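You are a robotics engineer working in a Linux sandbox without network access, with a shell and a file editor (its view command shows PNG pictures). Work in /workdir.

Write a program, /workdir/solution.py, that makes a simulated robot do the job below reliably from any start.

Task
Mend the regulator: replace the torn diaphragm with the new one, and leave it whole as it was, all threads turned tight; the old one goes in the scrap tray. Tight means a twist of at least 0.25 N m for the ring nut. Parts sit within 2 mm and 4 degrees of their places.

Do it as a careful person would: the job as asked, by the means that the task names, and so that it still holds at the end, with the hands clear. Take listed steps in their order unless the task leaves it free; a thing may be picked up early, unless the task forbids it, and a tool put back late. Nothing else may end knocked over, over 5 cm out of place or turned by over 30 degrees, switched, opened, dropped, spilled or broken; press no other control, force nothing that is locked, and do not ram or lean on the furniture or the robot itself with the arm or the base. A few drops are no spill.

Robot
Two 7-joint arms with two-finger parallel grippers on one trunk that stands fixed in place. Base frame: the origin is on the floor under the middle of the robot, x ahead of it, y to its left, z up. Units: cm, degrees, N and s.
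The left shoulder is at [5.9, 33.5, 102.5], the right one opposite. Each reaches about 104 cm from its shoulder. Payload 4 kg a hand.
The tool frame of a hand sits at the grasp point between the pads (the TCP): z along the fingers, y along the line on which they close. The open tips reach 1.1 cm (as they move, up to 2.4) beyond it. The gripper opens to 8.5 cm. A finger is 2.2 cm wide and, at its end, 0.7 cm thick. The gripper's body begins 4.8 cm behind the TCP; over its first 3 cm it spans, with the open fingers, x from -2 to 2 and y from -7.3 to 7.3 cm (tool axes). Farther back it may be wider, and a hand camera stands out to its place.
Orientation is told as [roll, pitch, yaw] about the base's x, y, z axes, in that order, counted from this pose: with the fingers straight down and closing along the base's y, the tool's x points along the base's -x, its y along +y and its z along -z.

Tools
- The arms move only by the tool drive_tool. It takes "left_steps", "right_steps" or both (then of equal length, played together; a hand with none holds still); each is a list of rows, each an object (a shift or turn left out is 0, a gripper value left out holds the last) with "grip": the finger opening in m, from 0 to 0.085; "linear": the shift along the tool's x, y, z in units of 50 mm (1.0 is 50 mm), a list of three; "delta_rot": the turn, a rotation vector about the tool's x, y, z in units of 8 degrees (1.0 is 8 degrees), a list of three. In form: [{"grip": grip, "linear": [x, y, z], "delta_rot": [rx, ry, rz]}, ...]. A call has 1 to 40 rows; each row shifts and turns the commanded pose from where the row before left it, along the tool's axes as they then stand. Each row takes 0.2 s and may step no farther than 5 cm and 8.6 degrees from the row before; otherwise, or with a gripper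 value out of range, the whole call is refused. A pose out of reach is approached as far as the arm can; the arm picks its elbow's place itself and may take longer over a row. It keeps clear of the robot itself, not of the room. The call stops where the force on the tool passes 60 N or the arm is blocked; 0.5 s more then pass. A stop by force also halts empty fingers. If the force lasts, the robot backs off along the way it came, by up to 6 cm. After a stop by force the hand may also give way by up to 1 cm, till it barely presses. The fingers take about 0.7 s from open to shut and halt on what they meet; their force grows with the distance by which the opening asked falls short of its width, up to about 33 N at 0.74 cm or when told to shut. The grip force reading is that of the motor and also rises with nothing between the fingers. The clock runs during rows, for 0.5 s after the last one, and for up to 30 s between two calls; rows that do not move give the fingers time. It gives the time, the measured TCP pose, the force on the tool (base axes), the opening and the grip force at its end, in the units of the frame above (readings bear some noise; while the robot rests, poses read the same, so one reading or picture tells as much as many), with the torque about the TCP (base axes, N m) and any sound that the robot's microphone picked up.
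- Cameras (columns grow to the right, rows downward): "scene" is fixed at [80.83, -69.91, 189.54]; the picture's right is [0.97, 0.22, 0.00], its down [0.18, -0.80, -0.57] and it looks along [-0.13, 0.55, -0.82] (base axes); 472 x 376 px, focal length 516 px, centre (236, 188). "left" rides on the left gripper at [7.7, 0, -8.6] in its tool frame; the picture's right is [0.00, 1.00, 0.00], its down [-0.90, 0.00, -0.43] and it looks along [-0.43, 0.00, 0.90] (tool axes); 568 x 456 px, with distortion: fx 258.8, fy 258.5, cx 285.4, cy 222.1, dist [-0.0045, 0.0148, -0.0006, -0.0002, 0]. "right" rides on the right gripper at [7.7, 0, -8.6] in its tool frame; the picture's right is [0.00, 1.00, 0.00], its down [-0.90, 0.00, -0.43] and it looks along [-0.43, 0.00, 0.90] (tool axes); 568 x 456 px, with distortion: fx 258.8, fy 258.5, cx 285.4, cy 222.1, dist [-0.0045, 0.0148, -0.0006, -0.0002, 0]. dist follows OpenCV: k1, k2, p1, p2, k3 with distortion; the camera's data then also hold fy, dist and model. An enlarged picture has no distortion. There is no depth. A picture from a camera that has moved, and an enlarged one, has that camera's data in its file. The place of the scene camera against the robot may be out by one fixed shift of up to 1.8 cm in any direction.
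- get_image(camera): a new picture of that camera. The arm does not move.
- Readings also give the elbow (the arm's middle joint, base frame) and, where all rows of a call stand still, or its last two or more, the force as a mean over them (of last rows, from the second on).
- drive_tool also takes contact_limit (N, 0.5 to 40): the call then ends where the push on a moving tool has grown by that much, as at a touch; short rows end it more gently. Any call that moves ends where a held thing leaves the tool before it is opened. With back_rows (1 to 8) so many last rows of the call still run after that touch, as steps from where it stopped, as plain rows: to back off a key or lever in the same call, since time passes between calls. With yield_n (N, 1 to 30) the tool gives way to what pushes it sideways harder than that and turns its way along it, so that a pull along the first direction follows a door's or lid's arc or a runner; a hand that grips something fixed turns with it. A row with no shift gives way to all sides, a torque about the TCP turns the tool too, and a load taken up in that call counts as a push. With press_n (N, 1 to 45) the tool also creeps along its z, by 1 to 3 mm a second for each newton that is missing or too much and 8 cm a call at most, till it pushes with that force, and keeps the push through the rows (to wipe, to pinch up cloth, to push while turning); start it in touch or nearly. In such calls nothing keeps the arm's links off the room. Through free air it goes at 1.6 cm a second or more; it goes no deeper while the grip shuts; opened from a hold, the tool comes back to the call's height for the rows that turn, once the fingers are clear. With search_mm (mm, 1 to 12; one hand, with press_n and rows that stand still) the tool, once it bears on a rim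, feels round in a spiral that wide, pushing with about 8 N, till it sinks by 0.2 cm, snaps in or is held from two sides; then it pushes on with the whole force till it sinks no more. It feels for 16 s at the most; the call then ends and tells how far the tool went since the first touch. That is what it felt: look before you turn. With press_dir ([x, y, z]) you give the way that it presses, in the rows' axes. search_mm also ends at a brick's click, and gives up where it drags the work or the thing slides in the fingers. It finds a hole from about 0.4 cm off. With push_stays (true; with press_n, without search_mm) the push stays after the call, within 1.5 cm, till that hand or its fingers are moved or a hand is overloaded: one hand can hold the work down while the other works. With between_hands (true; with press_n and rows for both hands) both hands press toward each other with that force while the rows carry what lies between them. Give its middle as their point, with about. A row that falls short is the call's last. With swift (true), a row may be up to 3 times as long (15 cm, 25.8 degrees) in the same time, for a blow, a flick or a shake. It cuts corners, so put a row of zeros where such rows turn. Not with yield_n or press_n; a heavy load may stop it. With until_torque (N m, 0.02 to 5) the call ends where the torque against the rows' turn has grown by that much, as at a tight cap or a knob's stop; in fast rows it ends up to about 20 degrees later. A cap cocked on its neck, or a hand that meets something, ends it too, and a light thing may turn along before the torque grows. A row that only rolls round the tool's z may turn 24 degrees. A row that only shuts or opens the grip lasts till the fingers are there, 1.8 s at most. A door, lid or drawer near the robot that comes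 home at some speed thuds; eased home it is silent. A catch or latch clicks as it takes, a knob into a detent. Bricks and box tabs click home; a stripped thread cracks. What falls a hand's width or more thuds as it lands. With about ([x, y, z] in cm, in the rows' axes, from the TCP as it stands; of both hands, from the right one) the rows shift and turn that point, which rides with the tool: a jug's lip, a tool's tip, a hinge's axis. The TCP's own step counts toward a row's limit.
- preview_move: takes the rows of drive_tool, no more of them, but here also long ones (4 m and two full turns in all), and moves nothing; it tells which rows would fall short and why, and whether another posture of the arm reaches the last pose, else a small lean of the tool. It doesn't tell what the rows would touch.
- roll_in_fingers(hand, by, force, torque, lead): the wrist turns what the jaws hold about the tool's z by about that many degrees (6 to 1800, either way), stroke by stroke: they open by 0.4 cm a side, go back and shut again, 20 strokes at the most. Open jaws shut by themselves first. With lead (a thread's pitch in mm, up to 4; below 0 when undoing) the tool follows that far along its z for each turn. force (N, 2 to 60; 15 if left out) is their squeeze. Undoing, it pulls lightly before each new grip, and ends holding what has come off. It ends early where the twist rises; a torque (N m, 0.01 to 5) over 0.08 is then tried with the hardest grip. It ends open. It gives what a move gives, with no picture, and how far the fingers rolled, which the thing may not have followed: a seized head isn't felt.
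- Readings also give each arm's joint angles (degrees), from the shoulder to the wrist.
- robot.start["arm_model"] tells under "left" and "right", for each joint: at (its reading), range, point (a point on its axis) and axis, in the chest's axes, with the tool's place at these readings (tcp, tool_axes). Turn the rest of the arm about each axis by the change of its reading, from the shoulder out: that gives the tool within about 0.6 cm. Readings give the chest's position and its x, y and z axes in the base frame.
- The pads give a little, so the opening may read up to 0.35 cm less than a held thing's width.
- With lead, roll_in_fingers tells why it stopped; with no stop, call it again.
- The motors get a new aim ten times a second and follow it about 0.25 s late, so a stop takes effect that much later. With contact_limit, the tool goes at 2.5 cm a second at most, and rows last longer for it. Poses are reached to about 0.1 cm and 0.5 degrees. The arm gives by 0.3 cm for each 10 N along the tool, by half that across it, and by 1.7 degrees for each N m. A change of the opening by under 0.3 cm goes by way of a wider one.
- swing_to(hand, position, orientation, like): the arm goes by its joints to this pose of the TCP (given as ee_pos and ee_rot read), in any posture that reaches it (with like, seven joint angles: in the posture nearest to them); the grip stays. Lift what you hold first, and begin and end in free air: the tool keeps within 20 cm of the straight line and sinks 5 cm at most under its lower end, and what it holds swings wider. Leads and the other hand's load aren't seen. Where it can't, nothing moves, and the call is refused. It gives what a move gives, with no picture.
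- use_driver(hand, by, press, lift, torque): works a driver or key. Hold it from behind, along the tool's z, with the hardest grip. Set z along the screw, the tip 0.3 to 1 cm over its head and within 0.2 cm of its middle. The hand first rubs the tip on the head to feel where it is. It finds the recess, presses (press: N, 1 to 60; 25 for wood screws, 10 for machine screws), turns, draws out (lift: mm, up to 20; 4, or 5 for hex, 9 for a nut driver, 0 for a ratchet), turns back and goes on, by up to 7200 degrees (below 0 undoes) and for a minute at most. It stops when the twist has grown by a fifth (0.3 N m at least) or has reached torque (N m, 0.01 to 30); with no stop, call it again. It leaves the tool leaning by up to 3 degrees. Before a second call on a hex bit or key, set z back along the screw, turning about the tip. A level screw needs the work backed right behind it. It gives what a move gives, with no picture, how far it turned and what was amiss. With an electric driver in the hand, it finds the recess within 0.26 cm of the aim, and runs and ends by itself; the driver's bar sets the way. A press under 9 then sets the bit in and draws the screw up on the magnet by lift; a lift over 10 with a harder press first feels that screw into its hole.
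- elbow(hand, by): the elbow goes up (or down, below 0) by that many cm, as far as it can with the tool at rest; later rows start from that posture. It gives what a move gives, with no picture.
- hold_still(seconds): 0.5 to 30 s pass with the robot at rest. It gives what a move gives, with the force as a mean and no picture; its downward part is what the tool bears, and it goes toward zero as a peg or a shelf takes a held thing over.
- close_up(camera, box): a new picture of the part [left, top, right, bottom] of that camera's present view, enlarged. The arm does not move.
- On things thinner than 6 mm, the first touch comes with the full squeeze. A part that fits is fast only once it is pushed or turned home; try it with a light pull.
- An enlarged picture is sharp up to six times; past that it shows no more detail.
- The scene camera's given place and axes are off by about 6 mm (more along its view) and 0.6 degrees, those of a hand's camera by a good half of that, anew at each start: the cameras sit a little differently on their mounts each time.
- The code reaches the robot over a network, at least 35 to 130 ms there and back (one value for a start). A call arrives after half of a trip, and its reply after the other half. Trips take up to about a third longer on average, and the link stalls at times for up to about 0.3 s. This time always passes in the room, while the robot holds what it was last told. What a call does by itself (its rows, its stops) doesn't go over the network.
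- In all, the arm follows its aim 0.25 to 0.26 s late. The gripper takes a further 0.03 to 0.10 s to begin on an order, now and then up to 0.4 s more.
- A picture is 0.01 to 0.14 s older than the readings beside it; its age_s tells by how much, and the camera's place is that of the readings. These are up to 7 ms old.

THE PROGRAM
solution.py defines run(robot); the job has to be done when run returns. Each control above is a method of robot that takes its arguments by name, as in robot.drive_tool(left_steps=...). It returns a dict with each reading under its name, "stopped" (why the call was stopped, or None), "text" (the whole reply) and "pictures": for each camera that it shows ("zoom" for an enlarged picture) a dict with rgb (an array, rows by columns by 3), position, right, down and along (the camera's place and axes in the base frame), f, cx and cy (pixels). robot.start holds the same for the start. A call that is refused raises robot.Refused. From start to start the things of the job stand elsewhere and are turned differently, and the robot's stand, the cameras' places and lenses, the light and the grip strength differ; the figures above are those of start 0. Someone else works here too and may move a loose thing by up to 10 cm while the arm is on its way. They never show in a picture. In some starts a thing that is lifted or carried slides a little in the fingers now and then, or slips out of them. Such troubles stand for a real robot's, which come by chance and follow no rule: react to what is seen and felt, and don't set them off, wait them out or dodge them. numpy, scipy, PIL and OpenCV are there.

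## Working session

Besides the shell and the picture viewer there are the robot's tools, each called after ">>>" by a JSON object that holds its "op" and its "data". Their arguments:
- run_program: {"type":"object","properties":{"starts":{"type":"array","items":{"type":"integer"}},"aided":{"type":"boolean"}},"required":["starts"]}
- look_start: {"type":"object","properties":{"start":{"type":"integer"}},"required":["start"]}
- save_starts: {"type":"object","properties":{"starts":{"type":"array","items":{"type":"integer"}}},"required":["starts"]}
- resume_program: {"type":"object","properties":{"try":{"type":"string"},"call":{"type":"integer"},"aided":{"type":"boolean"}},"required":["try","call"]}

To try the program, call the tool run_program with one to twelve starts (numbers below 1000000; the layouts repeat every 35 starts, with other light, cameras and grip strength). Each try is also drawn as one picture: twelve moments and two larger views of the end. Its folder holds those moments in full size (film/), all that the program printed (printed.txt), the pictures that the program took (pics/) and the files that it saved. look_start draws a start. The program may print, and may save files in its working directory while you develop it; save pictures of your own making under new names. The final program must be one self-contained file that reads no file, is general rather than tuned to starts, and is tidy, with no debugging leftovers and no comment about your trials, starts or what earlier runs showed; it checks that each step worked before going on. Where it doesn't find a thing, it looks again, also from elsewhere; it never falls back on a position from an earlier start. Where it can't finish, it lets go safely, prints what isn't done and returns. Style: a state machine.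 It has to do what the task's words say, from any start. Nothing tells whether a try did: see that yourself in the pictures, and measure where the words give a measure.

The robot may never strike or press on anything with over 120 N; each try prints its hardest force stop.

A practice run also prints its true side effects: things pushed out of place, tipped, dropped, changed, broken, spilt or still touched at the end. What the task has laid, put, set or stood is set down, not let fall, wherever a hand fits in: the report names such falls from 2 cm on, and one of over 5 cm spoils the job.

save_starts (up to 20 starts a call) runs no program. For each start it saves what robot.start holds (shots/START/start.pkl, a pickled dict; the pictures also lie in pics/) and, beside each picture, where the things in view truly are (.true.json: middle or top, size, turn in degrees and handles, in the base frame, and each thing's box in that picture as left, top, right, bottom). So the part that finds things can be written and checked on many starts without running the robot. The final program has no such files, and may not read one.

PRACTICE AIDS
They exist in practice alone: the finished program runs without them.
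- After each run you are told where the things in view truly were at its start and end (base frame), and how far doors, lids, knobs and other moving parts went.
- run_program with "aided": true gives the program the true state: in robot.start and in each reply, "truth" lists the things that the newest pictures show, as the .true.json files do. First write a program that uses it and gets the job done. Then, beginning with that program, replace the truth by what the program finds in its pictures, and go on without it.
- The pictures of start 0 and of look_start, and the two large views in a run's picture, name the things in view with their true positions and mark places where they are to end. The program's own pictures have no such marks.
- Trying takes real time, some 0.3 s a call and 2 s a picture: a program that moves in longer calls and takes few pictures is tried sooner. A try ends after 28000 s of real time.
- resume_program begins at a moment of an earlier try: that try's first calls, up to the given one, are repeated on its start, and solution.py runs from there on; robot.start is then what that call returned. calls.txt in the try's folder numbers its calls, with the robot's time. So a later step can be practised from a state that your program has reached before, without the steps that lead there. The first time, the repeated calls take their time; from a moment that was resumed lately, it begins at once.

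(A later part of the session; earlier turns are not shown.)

```bash
cd /workdir && cat dev/edges.py dev/shapes.py dev/find.py
```

```text
# ---------------------------------------------------------------- round parts in pictures

MOUNT_PLAY = 0.3  # cm and degrees by which a camera may sit off its given place
ANY, WARMER, COOLER, LIGHTER, DARKER = (0, 0), (0, 1), (0, -1), (1, 0), (-1, 0)


@dataclass
class Pose:
    """Where a round part is: the middle of its underside and the way its axis points."""
    base: np.ndarray
    axis: np.ndarray = field(default_factory=UP.copy)

    @property
    def tilt(self):
        return angle(self.axis, UP)

    @property
    def frame(self):
        return turned(swing(UP, self.axis + [1e-9, 0.0, 0.0]))

    def at(self, height):
        return self.base + height * self.axis

    def seen_from(self, point, axes):
        """This pose in the frame of a tool."""
        return Pose((self.base - point) @ axes, self.axis @ axes)

    def carried_to(self, point, axes):
        """This pose, given in the frame of a tool, in the base frame."""
        return Pose(point + axes @ self.base, axes @ self.axis)


@dataclass(frozen=True)
class Shape:
    """A body of revolution.

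    tiers: (bottom, top, inner radius, outer radius) of the solid that hides edges.
    rings: (radius, height, rounding, cue) of the circles that show as edges. The cue tells how
    the inner side differs from the outer one.
    walls: (radius, bottom, top, cue) of the cylinders whose flanks show.
    """
    tiers: tuple
    rings: tuple
    walls: tuple = ()

    @property
    def height(self):
        return max(tier[1] for tier in self.tiers)

    @property
    def radius(self):
        return max(tier[3] for tier in self.tiers)

    def with_part(self, other, height):
        """This shape with another one standing `height` above its underside."""
        return Shape(
            self.tiers + tuple((a + height, b + height, i, o) for a, b, i, o in other.tiers),
            self.rings + tuple((r, z + height, t, cue) for r, z, t, cue in other.rings),
            self.walls + tuple((r, a + height, b + height, cue) for r, a, b, cue in other.walls))

    def contour(self, pose, eye):
        """Points on all edges as seen from `eye`, their outward normals and their cues."""
        side = unit(np.cross(pose.axis, eye - pose.base))
        front = np.cross(side, pose.axis)
        points, normals, cues = [], [], []
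        for radius, height, rounding, cue in self.rings:
            turn = np.linspace(0, 2 * np.pi, 24 + int(24 * radius), endpoint=False)[:, None]
            out = front * np.cos(turn) + side * np.sin(turn)
            ring = pose.at(height) + radius * out
            normal = unit(np.cross(np.cross(pose.axis, out), ring - eye))
            normal *= np.sign(np.sum(normal * out, 1, keepdims=True))
            points.append(ring + rounding * normal)
            normals.append(normal)
            cues += [cue] * len(ring)
        for radius, bottom, top, cue in self.walls:
            cosine = min(radius / max(front @ (eye - pose.base), 1e-6), 1.0)
            heights = np.linspace(bottom, top, 12)[:, None]
            for sign in (-1, 1):
                out = front * cosine + side * sign * np.sqrt(1 - cosine ** 2)
                points.append(pose.at(heights) + radius * out)
                normals.append(np.tile(out, (12, 1)))
                cues += [cue] * 12
        return np.vstack(points), np.vstack(normals), np.array(cues)

    def hides(self, pose, points, eye):
        """Which of the points lie behind the body."""
        path = (points[:, None] - pose.base
                + unit(eye - points)[:, None] * np.geomspace(0.08, 7.0, 45)[:, None])
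        height = path @ pose.axis
        radius = np.linalg.norm(path - height[..., None] * pose.axis, axis=2)
        return np.any([(height > bottom) & (height < top) & (radius > inner) & (radius < outer)
                       for bottom, top, inner, outer in self.tiers], (0, 2))


class Body(NamedTuple):
    """A shape at a pose."""
    shape: Shape
    pose: Pose

    def hulls(self, grow=0.0):
        turn = np.linspace(0, 2 * np.pi, 16, endpoint=False)
        circle = np.column_stack([np.cos(turn), np.sin(turn)]) @ self.pose.frame[:, :2].T
        return [np.vstack([self.pose.at(height) + (outer + grow) * circle
                           for height in (bottom - grow, top + grow)])
                for bottom, top, _, outer in self.shape.tiers]

    @property
    def lowest(self):
        return np.vstack(self.hulls())[:, 2].min()

    def distance(self, points):
        height = (points - self.pose.base) @ self.pose.axis
        radius = np.linalg.norm(points - self.pose.at(height[..., None]), axis=-1)
        return np.min([outside([np.maximum(bottom - height, height - top),
                                np.maximum(radius - outer, (inner or -outer) - radius)])
                       for bottom, top, inner, outer in self.shape.tiers], 0)


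class Box(NamedTuple):
    """A box: its middle, its axes and half its sizes."""
    middle: np.ndarray
    axes: np.ndarray
    half: np.ndarray

    def hulls(self, grow=0.0):
        return [self.middle + (block(*[(-1, 1)] * 3) * (self.half + grow)) @ self.axes.T]

    def distance(self, points):
        return outside(np.moveaxis(np.abs((points - self.middle) @ self.axes) - self.half, -1, 0))


def outside(excess):
    """The distance from a solid, given how far points lie beyond each of its bounds."""
    return np.linalg.norm(np.maximum(excess, 0.0), axis=0) + np.minimum(np.max(excess, 0), 0.0)


def standing_box(foot, yaw, half_length, half_width, height):
    return Box(foot + UP * height / 2, turned(UP * yaw), np.array([half_length, half_width, height / 2]))


def edge_strength(change, cues):
    """How much a change of tones along the outward normal looks like the edge that is sought."""
    return np.where(cues.any(-1), -np.sum(cues * change, -1), np.linalg.norm(change, axis=-1))


class Tracer:
    """Follows the visible edges of a shape in one view."""

    def __init__(self, view, shape, pose, others):
        self.view, self.shape = view, shape
        points, normals, cues = shape.contour(pose, view.position)
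        self.pixels = view.project(points)
        self.seen = view.inside(self.pixels, 4) & ~view.lookup(view.hidden, self.pixels)
        if (view.position - pose.base) @ pose.axis > 0:  # the underside's edges don't show
            self.seen &= (points - pose.base) @ pose.axis > 0.0
        for body, place in [(shape, pose), *others]:
            self.seen &= ~body.hides(place, points, view.position)
        self.normals = unit(view.project(points + 0.01 * normals) - self.pixels)[self.seen]
        self.pixels, self.cues = self.pixels[self.seen], cues[self.seen, None]
        self.scale = view.scale(pose.at(shape.height / 2))

    def travel(self, pose):
        """How far the edges move outward (cm) if the shape goes to this pose."""
        points = self.shape.contour(pose, self.view.position)[0][self.seen]
        return np.sum((self.view.project(points) - self.pixels) * self.normals, 1) / self.scale

    def best_shift(self, reach):
        """The edges' outward travel (cm) for the shift in the picture that fits them best."""
        step = max(0.04, reach / 18) * self.scale
        tones = cv2.GaussianBlur(self.view.tones, (0, 0), 0.6 * step)
        steps = np.arange(-reach * self.scale, reach * self.scale + step, step)
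        shifts = np.stack(np.meshgrid(steps, steps), -1).reshape(-1, 2)
        pixels, normals = self.pixels[:, None] + shifts, step * self.normals[:, None]
        change = (self.view.lookup(tones, pixels + normals)
                  - self.view.lookup(tones, pixels - normals))
        score = np.tanh(edge_strength(change, self.cues) / 0.12).sum(0)
        return self.normals @ shifts[score.argmax()] / self.scale

    def match(self, reach):
        """For each point the outward distance (cm) to the nearest good edge, and its weight."""
        count = max(int(reach * self.scale), 3) + 2
        steps = np.arange(-count, count + 1.0)
        line = self.pixels[:, None] + steps[:, None] * self.normals[:, None]
        tones = cv2.remap(self.view.tones, line.astype(np.float32), None, cv2.INTER_LINEAR,
                          borderMode=cv2.BORDER_REPLICATE)
        strength = edge_strength(tones[:, 2:] - tones[:, :-2], self.cues)
        before, middle, after = strength[:, :-2], strength[:, 1:-1], strength[:, 2:]
        worth = np.tanh(middle / 0.06) * ((middle > before) & (middle >= after) & (middle > 0.015))
        best = np.arange(len(line)), (worth * np.exp(-(steps[2:-2] / count) ** 2)).argmax(1)
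        bend = np.minimum(before[best] - 2 * middle[best] + after[best], -1e-9)
        fine = np.clip(0.5 * (before[best] - after[best]) / bend, -0.5, 0.5)
        return (steps[2:-2][best[1]] + fine) / self.scale, worth[best]


def fit_shape(views, shape, guess, shifts, turns=(), others=(), mount=None):
    """Fit a shape to the edges in the views; gives its pose and the share of edges that agree.

    `shifts` (cm) and `turns` (degrees) are vectors: each a way in which the pose may differ from
    the guess, as long as the difference that is to be expected. If `mount` is given, the camera's
    place on the hand is fitted as well and written into it.
    """
    shifts, turns = np.reshape(shifts, (-1, 3)), np.reshape(turns, (-1, 3))
    half, cut = shape.height / 2, [len(shifts), len(shifts) + len(turns)]

    def pose_of(x):
        shift, turn, play = np.split(x, cut)
        if mount is not None:
            mount[:] = MOUNT_PLAY * play
            for view in views:
                view.remount(mount)
        axis = turned(turn @ turns) @ guess.axis
        return Pose(guess.at(half) + shift @ shifts - half * axis, axis)

    x = np.zeros(cut[1] + (0 if mount is None else 6))
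    widest = 2.0 * np.linalg.norm(shifts, axis=1).max() + (0.0 if mount is None else 0.6)
    for stage, reach in enumerate((widest, 0.25, 0.18, 0.13, 0.1, 0.07, 0.07, 0.07)):
        tracers = [Tracer(view, shape, pose_of(x), others) for view in views]
        tracers = [tracer for tracer in tracers if len(tracer.pixels) >= 20]
        if not tracers:
            return guess, 0.0
        if stage == 0:
            offset = np.concatenate([tracer.best_shift(reach) for tracer in tracers])
            worth, noise = np.ones_like(offset), 0.3
        else:
            offset, worth = np.hstack([tracer.match(reach) for tracer in tracers])
            noise = reach / 3
        nudged = (pose_of(x + 0.01 * way) for way in np.eye(len(x)))
        slope = np.column_stack([np.concatenate([tracer.travel(pose) for tracer in tracers]) / 0.01
                                 for pose in nudged])
        step = np.zeros_like(x)
        for _ in range(6):
            weight = 0.3 * worth / (noise ** 2 + (offset - slope @ step) ** 2)
            step = np.linalg.solve(slope.T @ (slope * weight[:, None]) + np.eye(len(x)),
                                   slope.T @ (weight * offset) - x)
        x += step
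    return pose_of(x), float(np.mean((np.abs(offset - slope @ step) < 0.035) & (worth > 0)))


NUT = Shape(tiers=((0.0, 1.3, 2.5, 2.73), (1.3, 1.58, 1.64, 2.73)),
            rings=((2.785, 1.62, 0.0, ANY), (2.825, 0.1, 0.0, WARMER), (1.57, 1.625, 0.0, ANY),
                   (2.47, -0.01, 0.0, ANY)))
BONNET = Shape(tiers=((0.0, 0.68, 0.0, 2.04), (0.68, 4.12, 0.0, 1.43), (4.12, 4.44, 0.0, 1.2),
                      (4.44, 4.6, 0.0, 0.62)),
               rings=((2.11, 0.44, 0.0, WARMER), (2.075, 0.72, 0.0, ANY), (1.465, 4.15, 0.0, ANY),
                      (1.247, 4.47, 0.0, ANY), (0.673, 4.635, 0.0, COOLER),
                      (2.09, -0.01, 0.0, ANY), (1.3, -0.01, 0.0, ANY)),
               walls=((1.48, 1.0, 3.7, ANY),))
SPRING = Shape(tiers=((0.0, 2.9, 0.74, 0.9), (2.9, 3.4, 0.8, 0.84)),
               rings=((0.835, 3.15, 0.06, LIGHTER), (0.835, 3.15, -0.06, DARKER),
                      (0.835, 0.25, -0.12, DARKER)),
               walls=((0.955, 0.4, 2.8, ANY),))
DISC = Shape(tiers=((0.0, 0.35, 0.0, 2.02), (0.35, 0.49, 0.0, 1.28), (0.49, 2.2, 0.0, 0.54)),
             rings=((2.06, 0.385, 0.0, WARMER), (1.33, 0.52, 0.0, COOLER), (0.49, 2.17, 0.1, ANY),
                    (2.06, -0.01, 0.0, WARMER)))
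TORN = Shape(DISC.tiers, tuple(ring[:3] + (ANY,) for ring in DISC.rings))
NECK = Shape(tiers=((-1.5, 0.88, 2.24, 2.42),), rings=())
PORTS = Shape(tiers=((-6.1, 6.1, 0.0, 1.25),), rings=())
WHOLE_TOP = NUT.with_part(BONNET, 0.5)


# ---------------------------------------------------------------- finding things

TABLE_HEIGHTS = (56.0, 94.0)  # the range that is searched
WORK_RADIUS = 125.0
TRAY_HALF, TRAY_HEIGHT, TRAY_FLOOR = (5.95, 4.95), 2.5, 0.4
BOARD_LENGTH, BOARD_HEIGHT = 44.0, 27.0


def placed(points, origin, yaw):
    """Points given along and across a thing, in the base frame; origin and yaw may be arrays."""
    cos, sin = np.cos(np.radians(yaw))[..., None], np.sin(np.radians(yaw))[..., None]
    u, v, z = np.asarray(points, float).T
    return np.asarray(origin)[..., None, :] + np.stack(
        [u * cos - v * sin, u * sin + v * cos, z + 0 * cos], -1)


def mirrored(points):
    return [(a * u, b * v, z) for u, v, z in points for a in (-1, 1) for b in (-1, 1)]


BRASS_POINTS = mirrored([(1.5, 1.5, 6.8), (0.7, 0.7, 8.0), (0.7, 0.7, 9.5), (5.2, 0.4, 2.8)])
PLATE_POINTS = mirrored([(4.0, 3.1, 0.6), (2.0, 3.4, 0.6), (5.8, 1.7, 0.6)])
BARE_POINTS = mirrored([(8.0, 3.0, 0.0), (6.5, 5.0, 0.0), (3.5, 5.0, 0.0)])


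def find_regulator(views):
    """The foot of the regulator and how well it fits (up to 1).

    A print of it has the right colours too, but not the right depth, in two views least of all.
    """
    paints = [[cv2.GaussianBlur((view.colours[name] & ~view.hidden).astype(np.float32), (0, 0), 1.5)
               for name in ("brass", "blue")] for view in views]

    def score(guesses):
        total, count = 0.0, 0.0
        for view, (brass, blue) in zip(views, paints):
            top, plate, bare = (view.project(placed(points, guesses[:, :3], guesses[:, 3]))
                                for points in (BRASS_POINTS, PLATE_POINTS, BARE_POINTS))
            seen = np.mean(view.inside(top) & ~view.lookup(view.hidden, top), 1) > 0.7
            fit = (view.lookup(brass, top).mean(1) + view.lookup(blue + 0.3 * brass, plate).mean(1)
                   - view.lookup(blue + brass, bare).mean(1)) / 2
            total, count = total + seen * fit, count + seen
        return total / np.maximum(count, min(len(views), 2))

    seeds = []
    for view, (brass, blue) in zip(views, paints):
        pixels = np.argwhere((brass > 0.8) & (cv2.dilate(blue, np.ones((31, 31))) > 0.6))[:, ::-1]
        pixels = pixels[::len(pixels) // 120 + 1]
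        for height in np.arange(*TABLE_HEIGHTS, 2.0):
            feet = view.on_level(pixels, height + 7.0) - 7.0 * UP
            seeds += [np.column_stack([feet, np.full(len(feet), yaw)]) for yaw in range(0, 180, 20)]
    seeds = np.vstack(seeds)
    seeds = seeds[np.hypot(seeds[:, 0], seeds[:, 1]) < WORK_RADIUS]
    if not len(seeds):
        return np.zeros(3), 0.0
    scores = np.concatenate([score(part) for part in np.array_split(seeds, len(seeds) // 4000 + 1)])
    best, noise = seeds[np.argsort(-scores)[:200]], np.random.default_rng(0)
    for spread in np.geomspace(1.0, 0.1, 10):
        tries = np.vstack([best] + [best + spread * noise.normal(size=best.shape) * [1, 1, 1.5, 8]
                                    for _ in range(12)])
        best = tries[np.argsort(-score(tries))[:100]]
    return best[0, :3], float(score(best[:1])[0])


def blobs(view, mask, height, smallest, largest):
    """The patches of a mask with an area in this range (cm^2), as points on a level."""
    count, labels, stats, centres = cv2.connectedComponentsWithStats(mask.astype(np.uint8))
    found = []
    for label in range(1, count):
        centre = view.on_level(centres[label], height)
        area = stats[label, cv2.CC_STAT_AREA] / view.scale(centre) ** 2
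        if smallest < area < largest and span(centre) < WORK_RADIUS:
            found.append(view.on_level(np.argwhere(labels == label)[:, ::-1], height))
    return found


def outline_box(points):
    """Centre, length, width and bearing of the smallest level rectangle round the points."""
    (x, y), (length, width), yaw = cv2.minAreaRect(points[:, :2].astype(np.float32))
    if length < width:
        length, width, yaw = width, length, yaw + 90.0
    return np.array([x, y, points[0, 2]]), length, width, yaw


def plate_bearing(views, foot):
    """Which way the regulator's blue plate runs."""
    points = np.vstack([view.on_level(np.argwhere(view.colours["blue"] & ~view.hidden)[:, ::-1],
                                      foot[2] + 0.6) for view in views]) - foot
    points = points[np.hypot(points[:, 0], points[:, 1]) < 8.5]
    return float(max(np.arange(0.0, 180.0, 0.5), key=lambda yaw: np.sum(np.clip(
        (np.array([6.5, 3.8]) - np.abs(points @ turned(UP * yaw))[:, :2]).min(1), -1.0, 0.3))))


class Overlap:
    """Tells how well the outline of some convex bodies covers a mask near a point (0 to 1)."""

    def __init__(self, view, mask, unknown, point, radius):
        self.view = view
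        self.open = ~unknown & view.cover([point + block(*[(-radius, radius)] * 2, (0.0,))])
        self.mask = mask & self.open

    def __call__(self, hulls):
        cover = self.view.cover(hulls) & self.open
        return np.count_nonzero(cover & self.mask) / max(np.count_nonzero(cover | self.mask), 1)


def climb(score, steps):
    """The offsets with the best score, searched in shrinking steps."""
    best = np.zeros(len(steps))
    top = score(best)
    for size in (1.0, 0.5, 0.25, 0.125):
        better = True
        while better:
            better = False
            for step in size * np.vstack([np.diag(steps), -np.diag(steps)]):
                value = score(best + step)
                if value > top + 1e-4:
                    best, top, better = best + step, value, True
    return best, top


def find_tray(view, table, unknown):
    """How well the scrap tray shows (0 to 1), and the box that it fills."""
    found = [(0.0, None)]
    for points in blobs(view, view.colours["red"] & ~unknown, table + TRAY_HEIGHT / 2, 45, 260):
        centre, _, _, yaw = outline_box(points)
        foot = flat(centre) + UP * table
        overlap = Overlap(view, view.colours["red"], unknown, centre, 11.0)
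        for turn in (yaw, yaw + 90.0):
            def box(x, foot=foot, turn=turn):
                return standing_box(foot + flat(x), turn + x[2], *TRAY_HALF, TRAY_HEIGHT)
            best, fit = climb(lambda x: overlap(box(x).hulls()), [1.0, 1.0, 6.0])
            found.append((fit, box(best)))
    return max(found, key=lambda item: item[0])


def raised_points(views, table):
    """Points over the table, from details that show in two of the views."""
    sift, matcher = cv2.SIFT_create(contrastThreshold=0.02), cv2.BFMatcher()
    details = [(view, *sift.detectAndCompute(view.rgb, (~view.hidden).astype(np.uint8)))
               for view in views]
    points = [np.zeros((0, 3))]
    for (one, spots1, looks1), (two, spots2, looks2) in combinations(details, 2):
        if min(len(spots1), len(spots2)) < 5:
            continue
        pairs = [a for a, b in matcher.knnMatch(looks1, looks2, 2) if a.distance < 0.85 * b.distance]
        if not pairs:
            continue
        ray1 = one.ray([spots1[pair.queryIdx].pt for pair in pairs])
        ray2 = two.ray([spots2[pair.trainIdx].pt for pair in pairs])
        normal, apart = np.cross(ray1, ray2), two.position - one.position
        sine = np.linalg.norm(normal, axis=1) + 1e-9
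        depth = np.sum(np.cross(apart, ray2) * normal, 1) / sine ** 2
        good = (sine > 0.12) & (np.abs(normal @ apart) / sine < 0.25) & (depth > 10) & (depth < 80)
        points.append((one.position + depth[:, None] * ray1)[good])
    points = np.vstack(points)
    return points[(points[:, 2] > table + 1.5) & (points[:, 2] < table + 40.0)]


def find_board(points, table, regulator):
    """A box round the leaflet that stands by the work, or None."""
    points = points[np.linalg.norm((points - regulator)[:, :2], axis=1) > 9.0]
    if len(points) < 12:
        return None
    trios = points[np.random.default_rng(0).integers(len(points), size=(1500, 3))]
    normals = unit(np.cross(trios[:, 1] - trios[:, 0], trios[:, 2] - trios[:, 0]))
    near = np.abs(np.einsum("tpk,tk->tp", points - trios[:, :1], normals)) < 0.6
    near &= ((np.abs(normals[:, 2]) < 0.7) & (np.linalg.norm(normals, axis=1) > 0.5))[:, None]
    face = points[near[near.sum(1).argmax()]]
    if len(face) < 12:
        return None
    middle = face.mean(0)
    normal = np.linalg.svd(face - middle, full_matrices=False)[2][2]
    normal *= np.sign(normal @ (regulator - middle))
    along = unit(np.cross(UP, normal))
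    slope = np.cross(normal, along)
    first, last = np.percentile((face - middle) @ along, [2, 98])
    ends = np.array([min(first - 5.0, last - BOARD_LENGTH), max(last + 5.0, first + BOARD_LENGTH)])
    top = max(np.percentile(face[:, 2], 98) + 3.0, table + BOARD_HEIGHT)
    heights = (np.array([table - 1.0, top]) - middle[2]) / slope[2]
    return Box(middle + ends.mean() * along + heights.mean() * slope - 6.0 * normal,
               np.column_stack([along, slope, normal]),
               np.array([np.ptp(ends) / 2, np.ptp(heights) / 2, 6.0]))


class TableMap:
    """A grid over the table round the regulator: where it is bare, and where it ends."""

    STEP, COUNT = 0.5, 181

    def __init__(self, views, foot):
        steps = self.STEP * (np.arange(self.COUNT) - self.COUNT // 2)
        self.points = foot + np.stack(np.meshgrid(steps, steps, [0.0], indexing="ij"), -1)[:, :, 0]
        near = np.linalg.norm(self.points - foot, axis=2) < 13.0
        seen, bare = np.zeros(near.shape), np.zeros(near.shape)
        for view in views:
            pixels = view.project(self.points)
            shown = view.inside(pixels) & ~view.lookup(view.hidden, pixels)
            smooth = cv2.erode((view.colours["grey"] & ~view.busy).astype(np.uint8), None)
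            plain, light = shown & (view.lookup(smooth, pixels) > 0), view.lookup(view.rgb, pixels).mean(2)
            if np.any(plain & near):
                plain &= light > 0.75 * np.median(light[plain & near])
                labels = cv2.connectedComponents(plain.astype(np.uint8), connectivity=4)[1]
                bare += labels == np.bincount(labels[plain & near]).argmax()
                seen += shown
        sure = np.argwhere((bare > 0.75 * seen) | near)[:, ::-1].astype(np.int32)
        top = cv2.fillConvexPoly(np.zeros(near.shape, np.uint8), cv2.convexHull(sure), 1)
        self.bare_radius, self.to_edge = (
            self.STEP * cv2.distanceTransform(np.pad(mask, 1), cv2.DIST_L2, 5)[1:-1, 1:-1]
            for mask in (top * (bare > 0), top))

    def at(self, grid, points):
        """The values of a grid at these points; nought outside it."""
        index = np.rint((points - self.points[0, 0])[..., :2] / self.STEP) + 1
        return np.pad(grid, 1)[tuple(np.moveaxis(index.clip(0, self.COUNT + 1).astype(int), -1, 0))]

    def holds(self, points):
        return self.at(self.to_edge, points) > 0

    def block(self, point, radius):
        """Note that something stands here."""
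        apart = np.linalg.norm((self.points - point)[..., :2], axis=2)
        self.bare_radius = np.minimum(self.bare_radius, np.maximum(apart - radius, 0.0))
```

```bash
cd /workdir && cat dev/bench.py dev/stray.py
```

```text
# ---------------------------------------------------------------- what is known of the bench

SEAT_HEIGHT = 5.5       # of the diaphragm's seat over the table
NUT_TIGHT = 5.4         # of the nut's underside when it is screwed home
THREAD_LENGTH, THREAD_PITCH = 0.6, 0.2


class Grip(NamedTuple):
    """A way to hold a part: the tips go `depth` past the point of its axis at `height`."""
    width: float
    height: float
    depth: float


@dataclass(eq=False)
class Part:
    """A loose part. Its pose is None while nobody knows where it is."""
    name: str
    shape: Shape
    colour: str
    fitted_height: float  # of its underside over the table, when put into the regulator
    slack: float          # felt this much too high, it still counts as in
    grips: tuple
    topples: float        # let go with up to this tilt, it falls on its feet
    lying_tilt: float
    pose: Pose = None
    last_seen: np.ndarray = None

    @property
    def release_tilts(self):
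        """The tilts with which it may be let go, best first; laid down, it takes a second round."""
        tilts = [*np.linspace(0.0, self.topples, 2 + int(self.topples // 12))[1:], self.lying_tilt]
        return [0.0] + [sign * tilt for tilt in tilts for sign in (1, -1)]

    @property
    def body(self):
        return Body(self.shape, self.pose)

    @property
    def middle(self):
        return self.pose.at(self.shape.height / 2)


class Bench:
    """The regulator, its parts and what stands round them."""

    def __init__(self):
        stem, rim = Grip(1.19, 1.6, 0.53), Grip(4.15, 0.2, 0.9)
        self.nut = Part("ring nut", NUT, "brass", NUT_TIGHT + THREAD_LENGTH, 0.28,
                        (Grip(5.68, 0.8, 0.55),), 50.0, 85.0)
        self.bonnet = Part("bonnet", BONNET, "brass", SEAT_HEIGHT + 0.4, 0.3,
                           (Grip(2.97, 2.7, 0.7),), 15.0, 100.0)
        self.spring = Part("spring", SPRING, "coiled", SEAT_HEIGHT + 0.6, 1.1,
                           (Grip(1.95, 1.9, 0.6),), 5.0, 90.0)
        self.new = Part("new diaphragm", DISC, "orange", SEAT_HEIGHT, 0.4, (stem, rim), 50.0, 130.0)
        self.old = Part("torn diaphragm", TORN, "dull", SEAT_HEIGHT, 0.4, (stem, rim), 140.0, 130.0)
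        self.whole = [self.new, self.spring, self.bonnet, self.nut]
        self.parts = [*self.whole, self.old]
        self.stack = []  # the parts in the regulator, from the bottom up
        self.in_doubt = False  # whether something may have upset them
        self.foot = self.yaw = self.tray = self.board = self.map = None

    @property
    def table(self):
        return self.foot[2]

    def fitted_pose(self, part):
        return Pose(self.foot + UP * part.fitted_height)

    def put_in(self, part):
        part.pose = self.fitted_pose(part)
        self.stack.append(part)
        self.in_doubt = False

    def lift_out(self, part):
        if part in self.stack:
            self.stack.remove(part)
        part.pose = None

    def lose(self, part, point):
        self.lift_out(part)
        part.last_seen = point
        self.in_doubt |= span(point - self.foot) < 9.0

    def top(self):
        """The height of the regulator with the parts that are in it."""
        return max([self.table + SEAT_HEIGHT + NECK.height]
                   + [part.pose.base[2] + part.shape.height for part in self.stack])

    def stands_free(self, part):
        """Whether the part is upright on the table, with nothing right beside it."""
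        if part.pose.tilt > 4.0 or abs(part.pose.base[2] - self.table) > 0.3:
            return False
        return self.keeps_off(part, part.body, 0.3)

    def keeps_off(self, part, body, distance):
        """Whether the part, filling this body, is so far from all other things."""
        skin = np.vstack(body.hulls())
        return all(solid.distance(skin).min() > distance for solid, _ in self.obstacles(part))

    def settle(self, part):
        """On the open table a part rests upright or on its side; correct a pose near to that."""
        for tilt in (0.0, part.lying_tilt):
            if abs(part.pose.tilt - tilt) < 20.0:
                axis = turned(tilt * unit(np.cross(UP, part.pose.axis))) @ UP
                body = Body(part.shape, Pose(part.middle - axis * part.shape.height / 2, axis))
                sink = body.lowest - self.table
                body.pose.base[2] -= sink
                if abs(sink) < 0.6 and self.keeps_off(part, body, 0.0):
                    part.pose = body.pose

    def sits_right(self, part):
        """Whether the part is in its place in the regulator; the nut may be screwed down."""
        off = part.pose.base - self.fitted_pose(part).base
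        lowest = -0.35 - (THREAD_LENGTH if part is self.nut else 0.0)
        return span(off) < 0.35 and lowest < off[2] < 0.35 and part.pose.tilt < 4.0

    def over_tray(self, point):
        return bool(self.tray) and self.tray.distance(flat(point) + UP * self.tray.middle[2]) < -0.5

    def level_under(self, point):
        return self.table + TRAY_FLOOR * self.over_tray(point)

    def housing(self):
        """The regulator's body with its ports."""
        return [Body(NECK, Pose(self.foot + UP * SEAT_HEIGHT)),
                standing_box(self.foot, self.yaw, 2.6, 2.2, 4.4),
                Body(PORTS, Pose(self.foot + UP * 2.8, towards(self.yaw)))]

    def plate(self, height=0.6):
        return standing_box(self.foot, self.yaw, 6.5, 3.8, height)

    def tray_walls(self):
        middle, axes, half = self.tray
        return [Box(middle + axes @ (side * way * (half - 0.15)), axes, np.where(way, 0.15, half))
                for way, side in product(np.eye(3)[:2], (-1, 1))]

    def bodies(self, without=None):
        return [part.body for part in self.parts if part.pose and part is not without]

    def obstacles(self, without=None):
        """The solids on the table, each with the berth that it is given."""
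        solids = [(self.board, 2.5)] if self.board else []
        if self.yaw is None:
            return solids
        solids += [*zip(self.housing(), (0.1, 0.5, 0.5)), (self.plate(1.0), 0.2)]
        solids += [(part.body, 0.05 if part in self.stack else 0.9)
                   for part in self.parts if part.pose and part is not without]
        if self.in_doubt and any(part.pose is None and part is not without for part in self.parts):
            solids.append((standing_box(self.foot, self.yaw, 3.5, 3.5, self.top() - self.table), 2.5))
        if self.tray:
            middle, axes, half = self.tray
            floor = standing_box(middle - UP * half[2], bearing(axes[:, 0]), *half[:2], TRAY_FLOOR)
            solids += [(floor, 0.1)] + [(wall, 0.9) for wall in self.tray_walls()]
        return solids

    def room(self, points, without=None, care=1.0):
        """How far each point keeps outside the berths of the table and of all that is on it."""
        return np.min([points[..., 2] - self.table - 0.12 * care]
                      + [solid.distance(points) - care * berth
                         for solid, berth in self.obstacles(without)], 0)

    def occluders(self, without=None):
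        """The round things that may hide a part's edges."""
        return [solid for solid in self.housing() if isinstance(solid, Body)] + self.bodies(without)

    def explained(self, view, without=None, point=None):
        """The pixels that show the hand, the housing, the leaflet or a part whose place is known.

        In the search for a part the tray's walls count too. Given a point, the grey housing is
        left out where it lies behind a coloured part there.
        """
        solids = self.housing() + self.bodies(without)
        if without and self.tray:
            solids += self.tray_walls()
        if point is not None and without.colour in view.colours and point[2] > self.table + SEAT_HEIGHT:
            solids = solids[2:]
        mask = view.hidden | view.cover([hull for solid in solids for hull in solid.hulls(0.15)])
        return mask | view.cover_box(self.board) if self.board else mask

    def exposure(self):
        """For each degree round the regulator: how readily a part would roll off the table there."""
        reach = np.arange(8.0, 46.0)
        rays = self.foot + reach[:, None] * np.array([towards(turn) for turn in range(360)])[:, None]
        walled = np.zeros(rays.shape[:2], bool)
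        for wall in filter(None, (self.board, self.tray)):
            walled |= (wall.distance(rays + UP) < 1.5) & (self.map.at(self.map.bare_radius, rays) == 0)
        off = ~self.map.holds(rays) & ~np.logical_or.accumulate(walled, 1)
        return gaussian_filter1d(0.3 * ~walled.any(1) + off.mean(1), 25.0, mode="wrap")

    def free_spots(self, part, reachable):
        """Roomy places on the bare table near the regulator, on its sheltered side if may be."""
        points = self.map.points[::2, ::2].reshape(-1, 3)
        room = np.min([self.map.at(self.map.bare_radius, points)]
                      + [solid.distance(points + UP * 0.3) for solid, _ in self.obstacles(part)], 0)
        room -= part.shape.radius
        way = points - self.foot
        turn = np.degrees(np.arctan2(way[:, 1], way[:, 0])).astype(int)
        cost = (np.linalg.norm(way, axis=1) + 2.0 * np.maximum(4.0 - room, 0.0)
                + np.maximum(10.0 - self.map.at(self.map.to_edge, points), 0.0)
                + 30.0 * self.exposure()[turn])
        cost[(room < 1.8) | ~reachable(points)] = np.inf
        spots = []
        while len(spots) < 20 and np.isfinite(cost.min()):
            spots.append(points[cost.argmin()])
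            cost[np.linalg.norm(points - spots[-1], axis=1) < 2.0 + 0.3 * len(spots)] = np.inf
        return spots

    def surroundings(self):
        """Points on the table round the regulator, the nearest first."""
        points = [self.foot + radius * towards(self.yaw + turn)
                  for radius, step in ((18.0, 90), (36.0, 45)) for turn in range(0, 360, step)]
        return [self.foot] + [point for point in points if self.map.holds(point)
                              and not (self.board and self.board.distance(point) < 2.0)]

    def stray_points(self, part, views):
        """Where something of the part's colour shows that is not accounted for, the likeliest first."""
        seen, longest = [], part.shape.height + 2.0 * part.shape.radius + 1.5
        for view in views:
            scale = view.f / (view.position[2] - self.table)
            mask = part_mask(view, part.colour, scale, self.explained(view, part))
            for points in blobs(view, mask, self.table + 0.5, 2.0, 45.0):
                middle, length, width, _ = outline_box(points)
                if self.map.holds(middle):
                    seen.append((middle, min(width / part.shape.radius, longest / length, 1.0) ** 2))

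        def worth(point):
            votes = sum(vote for other, vote in seen if span(point - other) < 2.5)
            return votes - span(point - part.last_seen) / 100.0
        found = []
        for point in sorted((point for point, _ in seen), key=worth, reverse=True):
            if all(span(point - other) > 2.5 for other in found):
                found.append(point)
        return found


# ---------------------------------------------------------------- parts that have gone astray

def part_mask(view, colour, scale, unknown):
    """The pixels that may show a part. Coils show by their texture, dull rubber by its shade too."""
    def disc(size):
        return cv2.getStructuringElement(cv2.MORPH_ELLIPSE, (int(size * scale) | 1,) * 2)

    def blur(image, size):
        return cv2.GaussianBlur(image, (0, 0), size * scale + 0.3)
    light, thinnest = np.log(view.rgb.mean(2) + 20.0), 1.0
    if colour in view.colours:
        mask, thinnest = view.colours[colour], 0.25
    elif colour == "coiled":
        mask = blur(np.abs(blur(light, 0.03) - blur(light, 0.11)), 0.11) > 0.035
    else:
        light = blur(light, 0.02)
        mask = ((np.hypot(*np.gradient(light)) * scale > 0.8)
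                | (light < cv2.morphologyEx(light, cv2.MORPH_CLOSE, np.ones(disc(5.5).shape)) - 0.3))
    if colour not in view.colours:
        unknown = unknown | view.colours["red"] | view.colours["blue"]
    mask = cv2.morphologyEx((mask & ~unknown).astype(np.uint8), cv2.MORPH_CLOSE, disc(0.35))
    for contour in cv2.findContours(mask, cv2.RETR_CCOMP, cv2.CHAIN_APPROX_NONE)[0]:
        if cv2.contourArea(contour) < 16.0 * scale ** 2:
            cv2.drawContours(mask, [contour], -1, 1, -1)
    return cv2.morphologyEx(mask, cv2.MORPH_OPEN, disc(thinnest)) > 0


def patch_near(view, colour, unknown, point):
    """The convex outline, filled, of the patch of a colour that is large and near the point."""
    scale = view.scale(point)
    mask, gap = part_mask(view, colour, scale, unknown), 3.0 if colour in view.colours else 0.5
    joined = cv2.dilate(mask.astype(np.uint8), np.ones((int(gap * scale) | 1,) * 2))
    count, labels, _, centres = cv2.connectedComponentsWithStats(joined)
    if count < 2:
        return None
    off = np.linalg.norm(centres[1:] - view.project(point), axis=1) / scale
    label = 1 + np.argmax(np.bincount(labels[mask], minlength=count)[1:] / (4.0 + off ** 2))
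    outline = cv2.convexHull(np.argwhere(mask & (labels == label))[:, ::-1].astype(np.int32))
    return cv2.fillConvexPoly(np.zeros(mask.shape, np.uint8), outline, 1) > 0


def poses_by_outline(bench, part, views, point):
    """Poses at which a part's outline covers what shows near the point, each with its overlap."""
    overlaps, across, pulls = [], np.zeros((3, 3)), np.zeros(3)
    for view in views:
        unknown = bench.explained(view, part, point)
        patch = patch_near(view, part.colour, unknown, point)
        if patch is not None:
            overlaps.append(Overlap(view, patch, unknown, point, 12.0))
            ray = view.ray(np.argwhere(patch).mean(0)[::-1])
            across += np.eye(3) - np.outer(ray, ray)
            pulls += view.position - ray * (ray @ view.position)
    if len(overlaps) < 2:
        return []
    middle = np.linalg.solve(across + 1e-3 * np.eye(3), pulls + 1e-3 * point)
    shape = Shape(part.shape.tiers[:1], ()) if part.colour == "orange" else part.shape

    def cover(pose):
        corners = np.vstack(Body(shape, pose).hulls(0.06))
        return np.mean([overlap([corners]) for overlap in overlaps])

    def free(axis, x):
        axis = Pose(middle, axis).frame @ turned([x[3], x[4], 0.0]) @ UP
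        return Pose(middle + x[:3] - axis * shape.height / 2, axis)

    def resting(axis, x):
        pose = free(turned(UP * x[2]) @ axis, [x[0], x[1], 0.0, 0.0, 0.0])
        pose.base[2] += bench.level_under(middle) - Body(part.shape, pose).lowest
        return pose

    def best(pose, tilts, steps, count):
        axes = [turned(tilt * towards(turn)) @ UP
                for tilt in tilts for turn in range(0, 360 if tilt % 180 else 1, 45)]
        for axis in sorted(axes, key=lambda axis: -cover(pose(axis, np.zeros(5))))[:count]:
            x, fit = climb(lambda x, axis=axis: cover(pose(axis, x)), steps)
            yield pose(axis, x), fit
    found = list(best(free, (0, 40, 90, 135, 180), [0.4, 0.4, 0.6, 12.0, 12.0], 3))
    found += [(pose, fit + 0.05) for tilts, count in (([0], 1), ([part.lying_tilt], 4))
              for pose, fit in best(resting, tilts, [0.4, 0.4, 15.0], count)
              if bench.keeps_off(part, Body(part.shape, pose), -0.2)]
    return sorted(found, key=lambda item: -item[1])


def upended(pose, height):
    return Pose(pose.at(height), -pose.axis)


def seat_is_empty(bench, views):
    """Whether the brass ring at the bottom of the regulator's neck shows from above."""
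    view = min(views, key=lambda view: span(view.position - bench.foot))
    ring = [bench.foot + 0.39 * towards(turn) + UP * (SEAT_HEIGHT + 0.1) for turn in range(0, 360, 15)]
    return np.mean(view.lookup(view.colours["brass"], view.project(ring))) > 0.4


def evidence(views, shape, pose, others):
    """The share of a shape's edges that the views, each by itself, bear out; and their number."""
    counts = [len(Tracer(view, shape, pose, others).pixels) for view in views]
    shares = [fit_shape([view], shape, pose, 0.03 * view.axes.T[:2], (), others)[1] for view in views]
    return np.dot(shares, counts) / max(sum(counts), 1), sum(counts)


def locate(bench, part, views, point):
    """The pose of a part that lies any way up near the point, or None if it is not there."""
    shape, others = part.shape, bench.occluders(part)
    outlines = [item for item in poses_by_outline(bench, part, views, point) if item[1] > 0.55]
    seeds = []
    if part is not bench.spring:
        thickness = shape.tiers[0][1] if part is bench.new else shape.height
        for pose in [pose for found, _ in outlines[:6] for pose in (found, upended(found, thickness))]:
            if all(angle(pose.axis, other.axis) > 10.0 for other, _ in seeds):
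                seeds.append((pose, 0.25 * np.eye(3)))
    if span(point - bench.foot) < 1.0 and not (part is bench.old and seat_is_empty(bench, views)):
        home = bench.fitted_pose(part)
        seeds.append((home, 0.1 * np.eye(3)))
        if part is not bench.spring:
            seeds.append((Pose(home.at(1.5)), np.diag([0.4, 0.4, 1.5])))
    found = []
    for seed, shifts in seeds:
        pose, agreement = fit_shape(views, shape, seed, shifts, 7.0 * seed.frame.T[:2], others)
        if agreement > 0.33:
            share, count = evidence(views, shape, pose, others)
            if share > 0.46:
                found.append((pose, 1.0 + (share - 0.4) * count))
    found += [(pose, fit) for pose, fit in outlines if fit > 0.7]
    for pose, _ in sorted(found, key=lambda item: -item[1]):
        if Body(shape, pose).lowest > bench.table - 0.5:
            return upended(pose, shape.height) if part is bench.spring and pose.tilt > 90 else pose
    return None
```

```bash
cd /workdir && cat dev/hand.py
```

```text
# ---------------------------------------------------------------- a hand at work

LEANS = (-30.0, 72.0)   # how far the tool may lean with a part in it
FINGER_PLAY = 1.6       # how much wider than a part the fingers open round it
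OPEN = 8.5
GIVE = 0.03             # cm that the arm gives for each newton along the tool
SLIDE = 1.0             # how far a part may sink in the fingers unnoticed
HOVER = SLIDE + 0.9     # how high a part is brought over the place where it is to go


def hand_spheres(gap):
    """The fingers, the gripper's body, its camera and the wrist as (x, y, z, radius)."""
    tip, half = tip_reach(gap), gap / 2
    side = [(x, half + y, tip - z, 0.0) for x in (-1.1, 0.0, 1.1)
            for y, z in ((0.05, 0.0), (0.7, 0.0), (0.05, 1.2), (1.5, 1.2), (0.05, 2.4), (1.9, 2.4))]
    side += [(0.0, half + 1.3, tip - 4.4, 1.5), (0.0, 5.3, -6.4, 2.2), (0.0, 1.8, -7.0, 2.2),
             (8.2, 3.5, -9.8, 2.4)]
    middle = [(8.2, 0.0, -9.8, 2.4), (0.0, 0.0, -9.8, 4.0)]
    middle += [(0.0, 0.0, -z, 5.0) for z in (14.0, 19.0, 25.0, 31.0)]
    return np.vstack([side, np.multiply(side, [1, -1, 1, 1]), middle])


class Grasp(NamedTuple):
    """Where the tool goes to take a part: its offset from the part's base, and its axes."""
    part: Part
    width: float
    offset: np.ndarray
    axes: np.ndarray

    @property
    def point(self):
        return self.part.pose.base + self.offset

    @property
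    def hold(self):
        return Hold(self.part, self.width, self.part.pose.seen_from(self.point, self.axes))


@dataclass
class Hold:
    """A part between the fingers: its pose in the tool's frame, and how far pictures err on it."""
    part: Part
    width: float
    pose: Pose
    bias: np.ndarray = field(default_factory=lambda: np.zeros(3))

    @property
    def slant(self):
        """The lean of the tool at which the part is upright."""
        return float(np.degrees(np.arctan2(self.pose.axis[0], -self.pose.axis[2])))

    @property
    def skin(self):
        """Points all over the part, in the tool's frame."""
        along = self.pose.at(np.linspace(0.0, self.part.shape.height, 3)[:, None])
        return np.vstack([*Body(self.part.shape, self.pose).hulls(), along])

    def tool_point(self, goal, axes):
        """Where the tool is when the part's lowest point is at the goal's height, right over it."""
        middle = axes @ self.pose.at(self.part.shape.height / 2)
        return goal - flat(middle) - UP * (self.skin @ axes[2]).min()


class Hand(Arm):
    """An arm with its gripper and camera, moving among the things on the bench."""

    def __init__(self, link, side, bench):
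        super().__init__(link, side)
        self.bench, self.camera = bench, Camera(link, self)
        self.hold = None

    # ------------------------------------------------------------ planning

    def room(self, poses, gap, hold=None, care=1.0, bulk_only=False):
        """For each pose of the tool, how far the hand keeps off everything."""
        spheres = hand_spheres(gap)
        if bulk_only:
            spheres = spheres[spheres[:, 3] > 0]
        points = np.array([point + spheres[:, :3] @ axes.T for point, axes in poses])
        return (self.bench.room(points, hold and hold.part, care) - spheres[:, 3]).min(1)

    def workable(self, poses, hold, care):
        """At which poses the hand can open and shut round the part, back off and lift it."""
        points, axes = (np.array(column) for column in zip(*poses))
        behind = list(zip(points - 3.0 * axes[..., 2], axes))
        good = np.all([self.spare_reach(points + UP * lift, axes) > care for lift in (0.0, 7.0)], 0)
        for stage, gap in ((poses, hold.width), (poses, hold.width + FINGER_PLAY),
                           (behind, hold.width + FINGER_PLAY)):
            if good.any():
                good &= self.room(stage, gap, hold, care) > 0
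        return [pose for pose in compress(poses, good) if self.joints_allow(*pose)]

    def grasps(self, part, slant, care):
        """The ways to take a part with the tool at this slant to its axis, the deepest first."""
        found = []
        for grip, (rise, back) in product(part.grips, ((0, 0), (0.3, 0), (0, 0.3), (0.3, 0.3),
                                                       (0.6, 0), (0, 0.6))):
            poses = []
            for turn in range(0, 360, 15):
                axes = part.pose.frame @ tool_axes(turn, slant)
                depth = grip.depth - back - tip_reach(grip.width)
                poses.append((part.pose.at(grip.height + rise) + depth * axes[:, 2], axes))
            hold = Hold(part, grip.width, part.pose.seen_from(*poses[0]))
            spheres = hand_spheres(grip.width)
            if np.min(Body(part.shape, hold.pose).distance(spheres[:, :3]) - spheres[:, 3]) < 0.07:
                continue
            poses = self.workable(poses, hold, care)
            if poses:
                room = np.minimum(self.room(poses, OPEN, hold, bulk_only=True), 2.5)
                cost = [abs(self.twist(*pose)) / 60 + angle(pose[1][:, 2], -UP) / 10 for pose in poses]
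                point, axes = poses[np.argmin(cost - room)]
                found.append(Grasp(part, grip.width, point - part.pose.base, axes))
        return found

    def set_down_pose(self, hold, goals, tilt, care):
        """The first goal at which the part can be let go with this tilt, and the tool's axes."""
        heading, lean = split_axes(self.aim_axes)[1], hold.slant - tilt
        if not LEANS[0] <= lean <= LEANS[1]:
            return None
        for goal in goals:
            twist = self.present_twist() - wrap(self.azimuth(goal) - self.azimuth(self.aim))
            turns = [turn for turn in range(-330, 331, 15) if abs(twist + turn) < 180]
            choices = [tool_axes(heading + turn, lean) for turn in sorted(turns, key=abs)]
            poses = [(hold.tool_point(goal, axes), axes) for axes in choices]
            for _, axes in self.workable(poses, hold, care):
                if abs(tilt) <= hold.part.topples or self.can_raise(goal, axes, hold):
                    return goal, axes
        return None

    def can_raise(self, goal, axes, hold):
        """Whether a part that is laid down there leaves room to be taken again and stood up."""
        pose = goal + UP * 3.0, tool_axes(bearing(axes @ hold.pose.axis), -25.0)
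        return (abs(self.twist(*pose)) < 120 and self.joints_allow(*pose)
                and self.spare_reach(pose[0] + UP * 7.0, pose[1]) > 2.0
                and self.room([pose], OPEN, hold, bulk_only=True)[0] > 1.0)

    # ------------------------------------------------------------ moving

    def go(self, poses, pace=3.0, grip=None, **options):
        """Follow the poses; a load that stirs in the fingers is checked, and carried on."""
        for _ in range(5):
            arrived = self.follow(poses, pace, grip, **options)
            stirred = "left the tool" in (self.link.now["stopped"] or "")
            self.check_hold()
            if arrived or not stirred:
                return arrived
            nearest = np.argmin([np.linalg.norm(point - self.aim) + angle(axes[:, 0], self.aim_axes[:, 0]) / 8
                                 for point, axes in poses])
            poses = poses[min(nearest + 1, len(poses) - 1):]
        return False

    def clearance(self, poses, grip):
        """For each pose, the room that the hand has, and the part in it even if it slides."""
        rooms = [self.room(poses, gap, self.hold) for gap in {self.gap, grip or self.gap}]
        if self.hold:
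            skin = self.hold.skin
            points = np.array([point + skin @ axes.T for point, axes in poses])
            rooms += [self.bench.room(points - UP * sunk, self.hold.part).min(1)
                      for sunk in (0.0, SLIDE)]
        return np.min(rooms, 0)

    def arc(self, point, axes, grip, pace, slope):
        """The way to a pose, raised wherever it must be to clear everything; loads stay low."""
        way = self.sweep(point, axes)
        heights = np.linspace(self.aim[2], point[2], len(way))
        along = np.linspace(0.0, span(point - self.aim), len(way))
        if self.hold:
            heights[1:-1] = heights.min() + np.minimum(along, along[::-1])[1:-1].clip(0, 8) / 2

        def poses(indices):
            return [(self.drawn_in(flat(way[i][0]) + UP * heights[i], way[i][1]), way[i][1])
                    for i in indices]
        tight = np.arange(len(way))
        while len(tight := tight[self.clearance(poses(tight), grip) < 0.7]):
            heights[tight] += 0.4
            if heights.max() > self.bench.table + 70.0:
                raise Trouble("there is no clear way")
        apart = np.maximum(np.abs(along[:, None] - along) - 0.6 * pace, 0.0)
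        heights = (heights - slope * apart).max(1)
        return poses(range(len(way)))

    def cross(self, point, axes, grip):
        """Go straight up, over to the pose and down to it; tells whether the joints allowed it."""
        pace, slope = (1.5, 2.0) if self.hold else (3.0, 0.5)
        arc = self.arc(point, axes, grip, pace, slope)
        for leg, speed, opening in ((arc[:1], 0.7 * pace, None), (arc[1:], pace, grip),
                                    ([(point, axes)], 0.7 * pace, None)):
            needed = leg[-1] is arc[-1] or np.linalg.norm(leg[-1][0] - self.aim) > 0.05
            if needed and not self.go(leg, speed, opening):
                if self.link.now["stopped"]:
                    raise Trouble(f"the arm was stopped: {self.link.now['stopped']}")
                return False
        return True

    def travel(self, point, axes, grip=None):
        """Go to a pose by a clear way; from a plain posture, if it can't be done from this one."""
        plain = not self.hold and angle(axes[:, 2], -UP) < 45.0
        if not self.cross(point, axes, grip) or (plain and self.wound_up):
            self.unwind()
            if not self.cross(point, axes, grip):
                self.barred.append((point, axes))
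                raise OutOfReach("the arm did not get there")

    def stand_off(self, point, axes):
        """Bring the open hand as near to a pose as is clear and within reach."""
        for lift in np.arange(0.0, 30.0):
            pose = self.drawn_in(point + UP * lift, axes), axes
            if self.room([pose], OPEN)[0] > 1.0:
                break
        self.travel(*pose, grip=OPEN)

    def look_from(self, point, axes):
        """For a look it will do to get near the pose."""
        with suppress(OutOfReach):
            self.stand_off(point, axes)

    def look_at(self, point, twist, lean, distance):
        """Have the point in view, this far beyond the open fingers."""
        axes = tool_axes(self.azimuth(point) + twist, lean)
        self.look_from(point - distance * axes[:, 2], axes)

    def look_down_on(self, point, heading, height):
        """Have the camera straight over the point."""
        poses = [(point + UP * height - axes @ self.camera.offset, axes)
                 for axes in (tool_axes(heading + turn, 15.0) for turn in range(0, 360, 30))]
        poses = [pose for pose in poses if abs(self.twist(*pose)) < MOST_TWIST]
        cost = [max(-self.spare_reach(*pose), 0.0) + abs(wrap(split_axes(pose[1])[1] - heading)) / 180
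                for pose in poses]
        self.look_from(*poses[np.argmin(cost - np.minimum(self.room(poses, OPEN), 1.0))])

    def withdraw(self):
        """Open the fingers a little, if they are round something, and back away."""
        width = self.hold.width if self.hold else self.gap
        self.hold, self.in_free_air = None, True
        if width < OPEN - FINGER_PLAY:
            self.set_grip(width + FINGER_PLAY)
        self.move(self.drawn_in(self.aim - 4.5 * self.aim_axes[:, 2], self.aim_axes), pace=1.5)

    # ------------------------------------------------------------ holding

    def grips(self, width):
        return abs(self.gap - width) < 0.35 and self.reading("gripper_force") > 8.0

    def check_hold(self):
        if self.hold and not self.grips(self.hold.width):
            self.force()
            if not self.grips(self.hold.width):
                part = self.hold.part
                self.bench.lose(part, self.held_pose().base)
                self.withdraw()
                raise Trouble(f"the {part.name} is not in the fingers")

    def held_pose(self):
        return self.hold.pose.carried_to(self.position, self.axes)

    def take(self, grasp):
        """Close in on a part from the pose behind it, and grip it."""
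        behind = grasp.point - 3.0 * grasp.axes[:, 2]
        if not (self.move(behind, grasp.axes, pace=2.0, grip=grasp.width + FINGER_PLAY)
                and self.move(grasp.point, pace=0.8, contact_limit=8.0)):
            self.bench.lose(grasp.part, grasp.part.pose.base)
            self.withdraw()
            raise Trouble(f"the fingers met something on the way to the {grasp.part.name}")
        self.set_grip(0.0)
        pose = grasp.part.pose.seen_from(self.position, self.axes)
        self.hold = Hold(grasp.part, grasp.width, Pose(pose.base * [1, 0, 1], pose.axis))
        self.check_hold()
        self.bench.lift_out(grasp.part)

    def sight_hold(self):
        """By how much the held part shows off the place where it is thought to be (tool's axes)."""
        part, guess = self.hold.part, self.held_pose()
        if part is self.bench.spring:  # its coils look alike at any height
            return self.hold.bias
        view = self.camera.close(guess.at(part.shape.height / 2), 3.5)
        shifts = [0.08 * unit(flat(self.axes[:, 0])), 0.03 * self.axes[:, 1], 0.5 * UP]
        pose, agreement = fit_shape([view], part.shape, guess, shifts,
                                    others=self.bench.occluders(part))
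        return (pose.base - guess.base) @ self.axes if agreement > 0.45 else self.hold.bias

    def note_hold(self):
        """Look at a part that was just gripped, to have something to compare with."""
        self.hold.bias = self.sight_hold().clip(-0.3, 0.3)

    def follow_slide(self):
        self.hold.pose.base = self.hold.pose.base + self.sight_hold() - self.hold.bias

    def height_over(self, level):
        """How far the held part's lowest point is over this level."""
        return self.position[2] + (self.hold.skin @ self.axes[2]).min() - level

    def lower(self, level, overshoot=0.5):
        """Lower the part till it touches something."""
        self.in_free_air = False
        way = [(self.aim - UP * (self.height_over(level) + overshoot), self.aim_axes)]
        if self.go(way, 0.3, contact_limit=3.5):
            raise Trouble(f"the {self.hold.part.name} found nothing to rest on")

    def set_down(self, goal, axes):
        """Carry the part over a goal on the table or in the tray and let it go there."""
        part = self.hold.part
        self.travel(self.hold.tool_point(goal + UP * HOVER, axes), axes)
        self.lower(goal[2], 1.2)
        if self.height_over(goal[2]) > 1.5:
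            self.bench.map.block(goal, part.shape.radius + 2.0)
            raise Trouble(f"something is in the way of the {part.name}")
        pose = self.held_pose()
        part.last_seen = flat(pose.base) + UP * goal[2]
        if pose.tilt < 20.0:
            part.pose = Pose(part.last_seen)
        self.withdraw()

    def press(self, rows, **options):
        """Push the part straight down for a while, the way that the options say."""
        self.link.call("drive_tool", **{f"{self.side}_steps": [{}] * rows}, press_n=6.0,
                       press_dir=(-UP @ self.aim_axes).round(4).tolist(), **options)
        self.aim = self.position - UP * GIVE * self.reading("ft_force")[2]
        self.aim_axes = self.axes
        self.check_hold()

    def is_down(self, level, slack):
        """Whether the part is down at this level; it may seem too high only for having slid."""
        if self.height_over(level) > slack:
            self.follow_slide()
        return self.height_over(level) < slack

    def insert(self, axes):
        """Carry the part over the regulator, feel it into its place and let it go."""
        part = self.hold.part
        goal = self.bench.fitted_pose(part).base
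        ready = flat(goal) + UP * (self.bench.top() + HOVER)
        self.travel(self.hold.tool_point(ready, axes), axes)
        self.follow_slide()
        self.go([(flat(self.hold.tool_point(ready, axes)) + UP * self.aim[2], axes)], 0.5)
        self.lower(goal[2])
        if not self.is_down(goal[2], part.slack / 2):
            for rows, options in ((18, {"yield_n": 1.0}), (3, {"search_mm": 3.5}),
                                  (3, {"search_mm": 5.0})):
                self.press(rows, **options)
                if self.is_down(goal[2], part.slack):
                    break
            else:
                self.bench.in_doubt = True
                raise Trouble(f"the {part.name} does not go in")
        self.bench.put_in(part)
        self.withdraw()

    def roll(self, degrees, rise=0.0, spin=8.0, **options):
        """Turn the upright tool about its own axis, anticlockwise from above."""
        shares = np.linspace(0.0, 1.0, int(abs(degrees) // 20) + 2)[1:]
        return self.follow([(self.aim + UP * rise * share, turned(UP * degrees * share) @ self.aim_axes)
                            for share in shares], spin=spin, **options)
```

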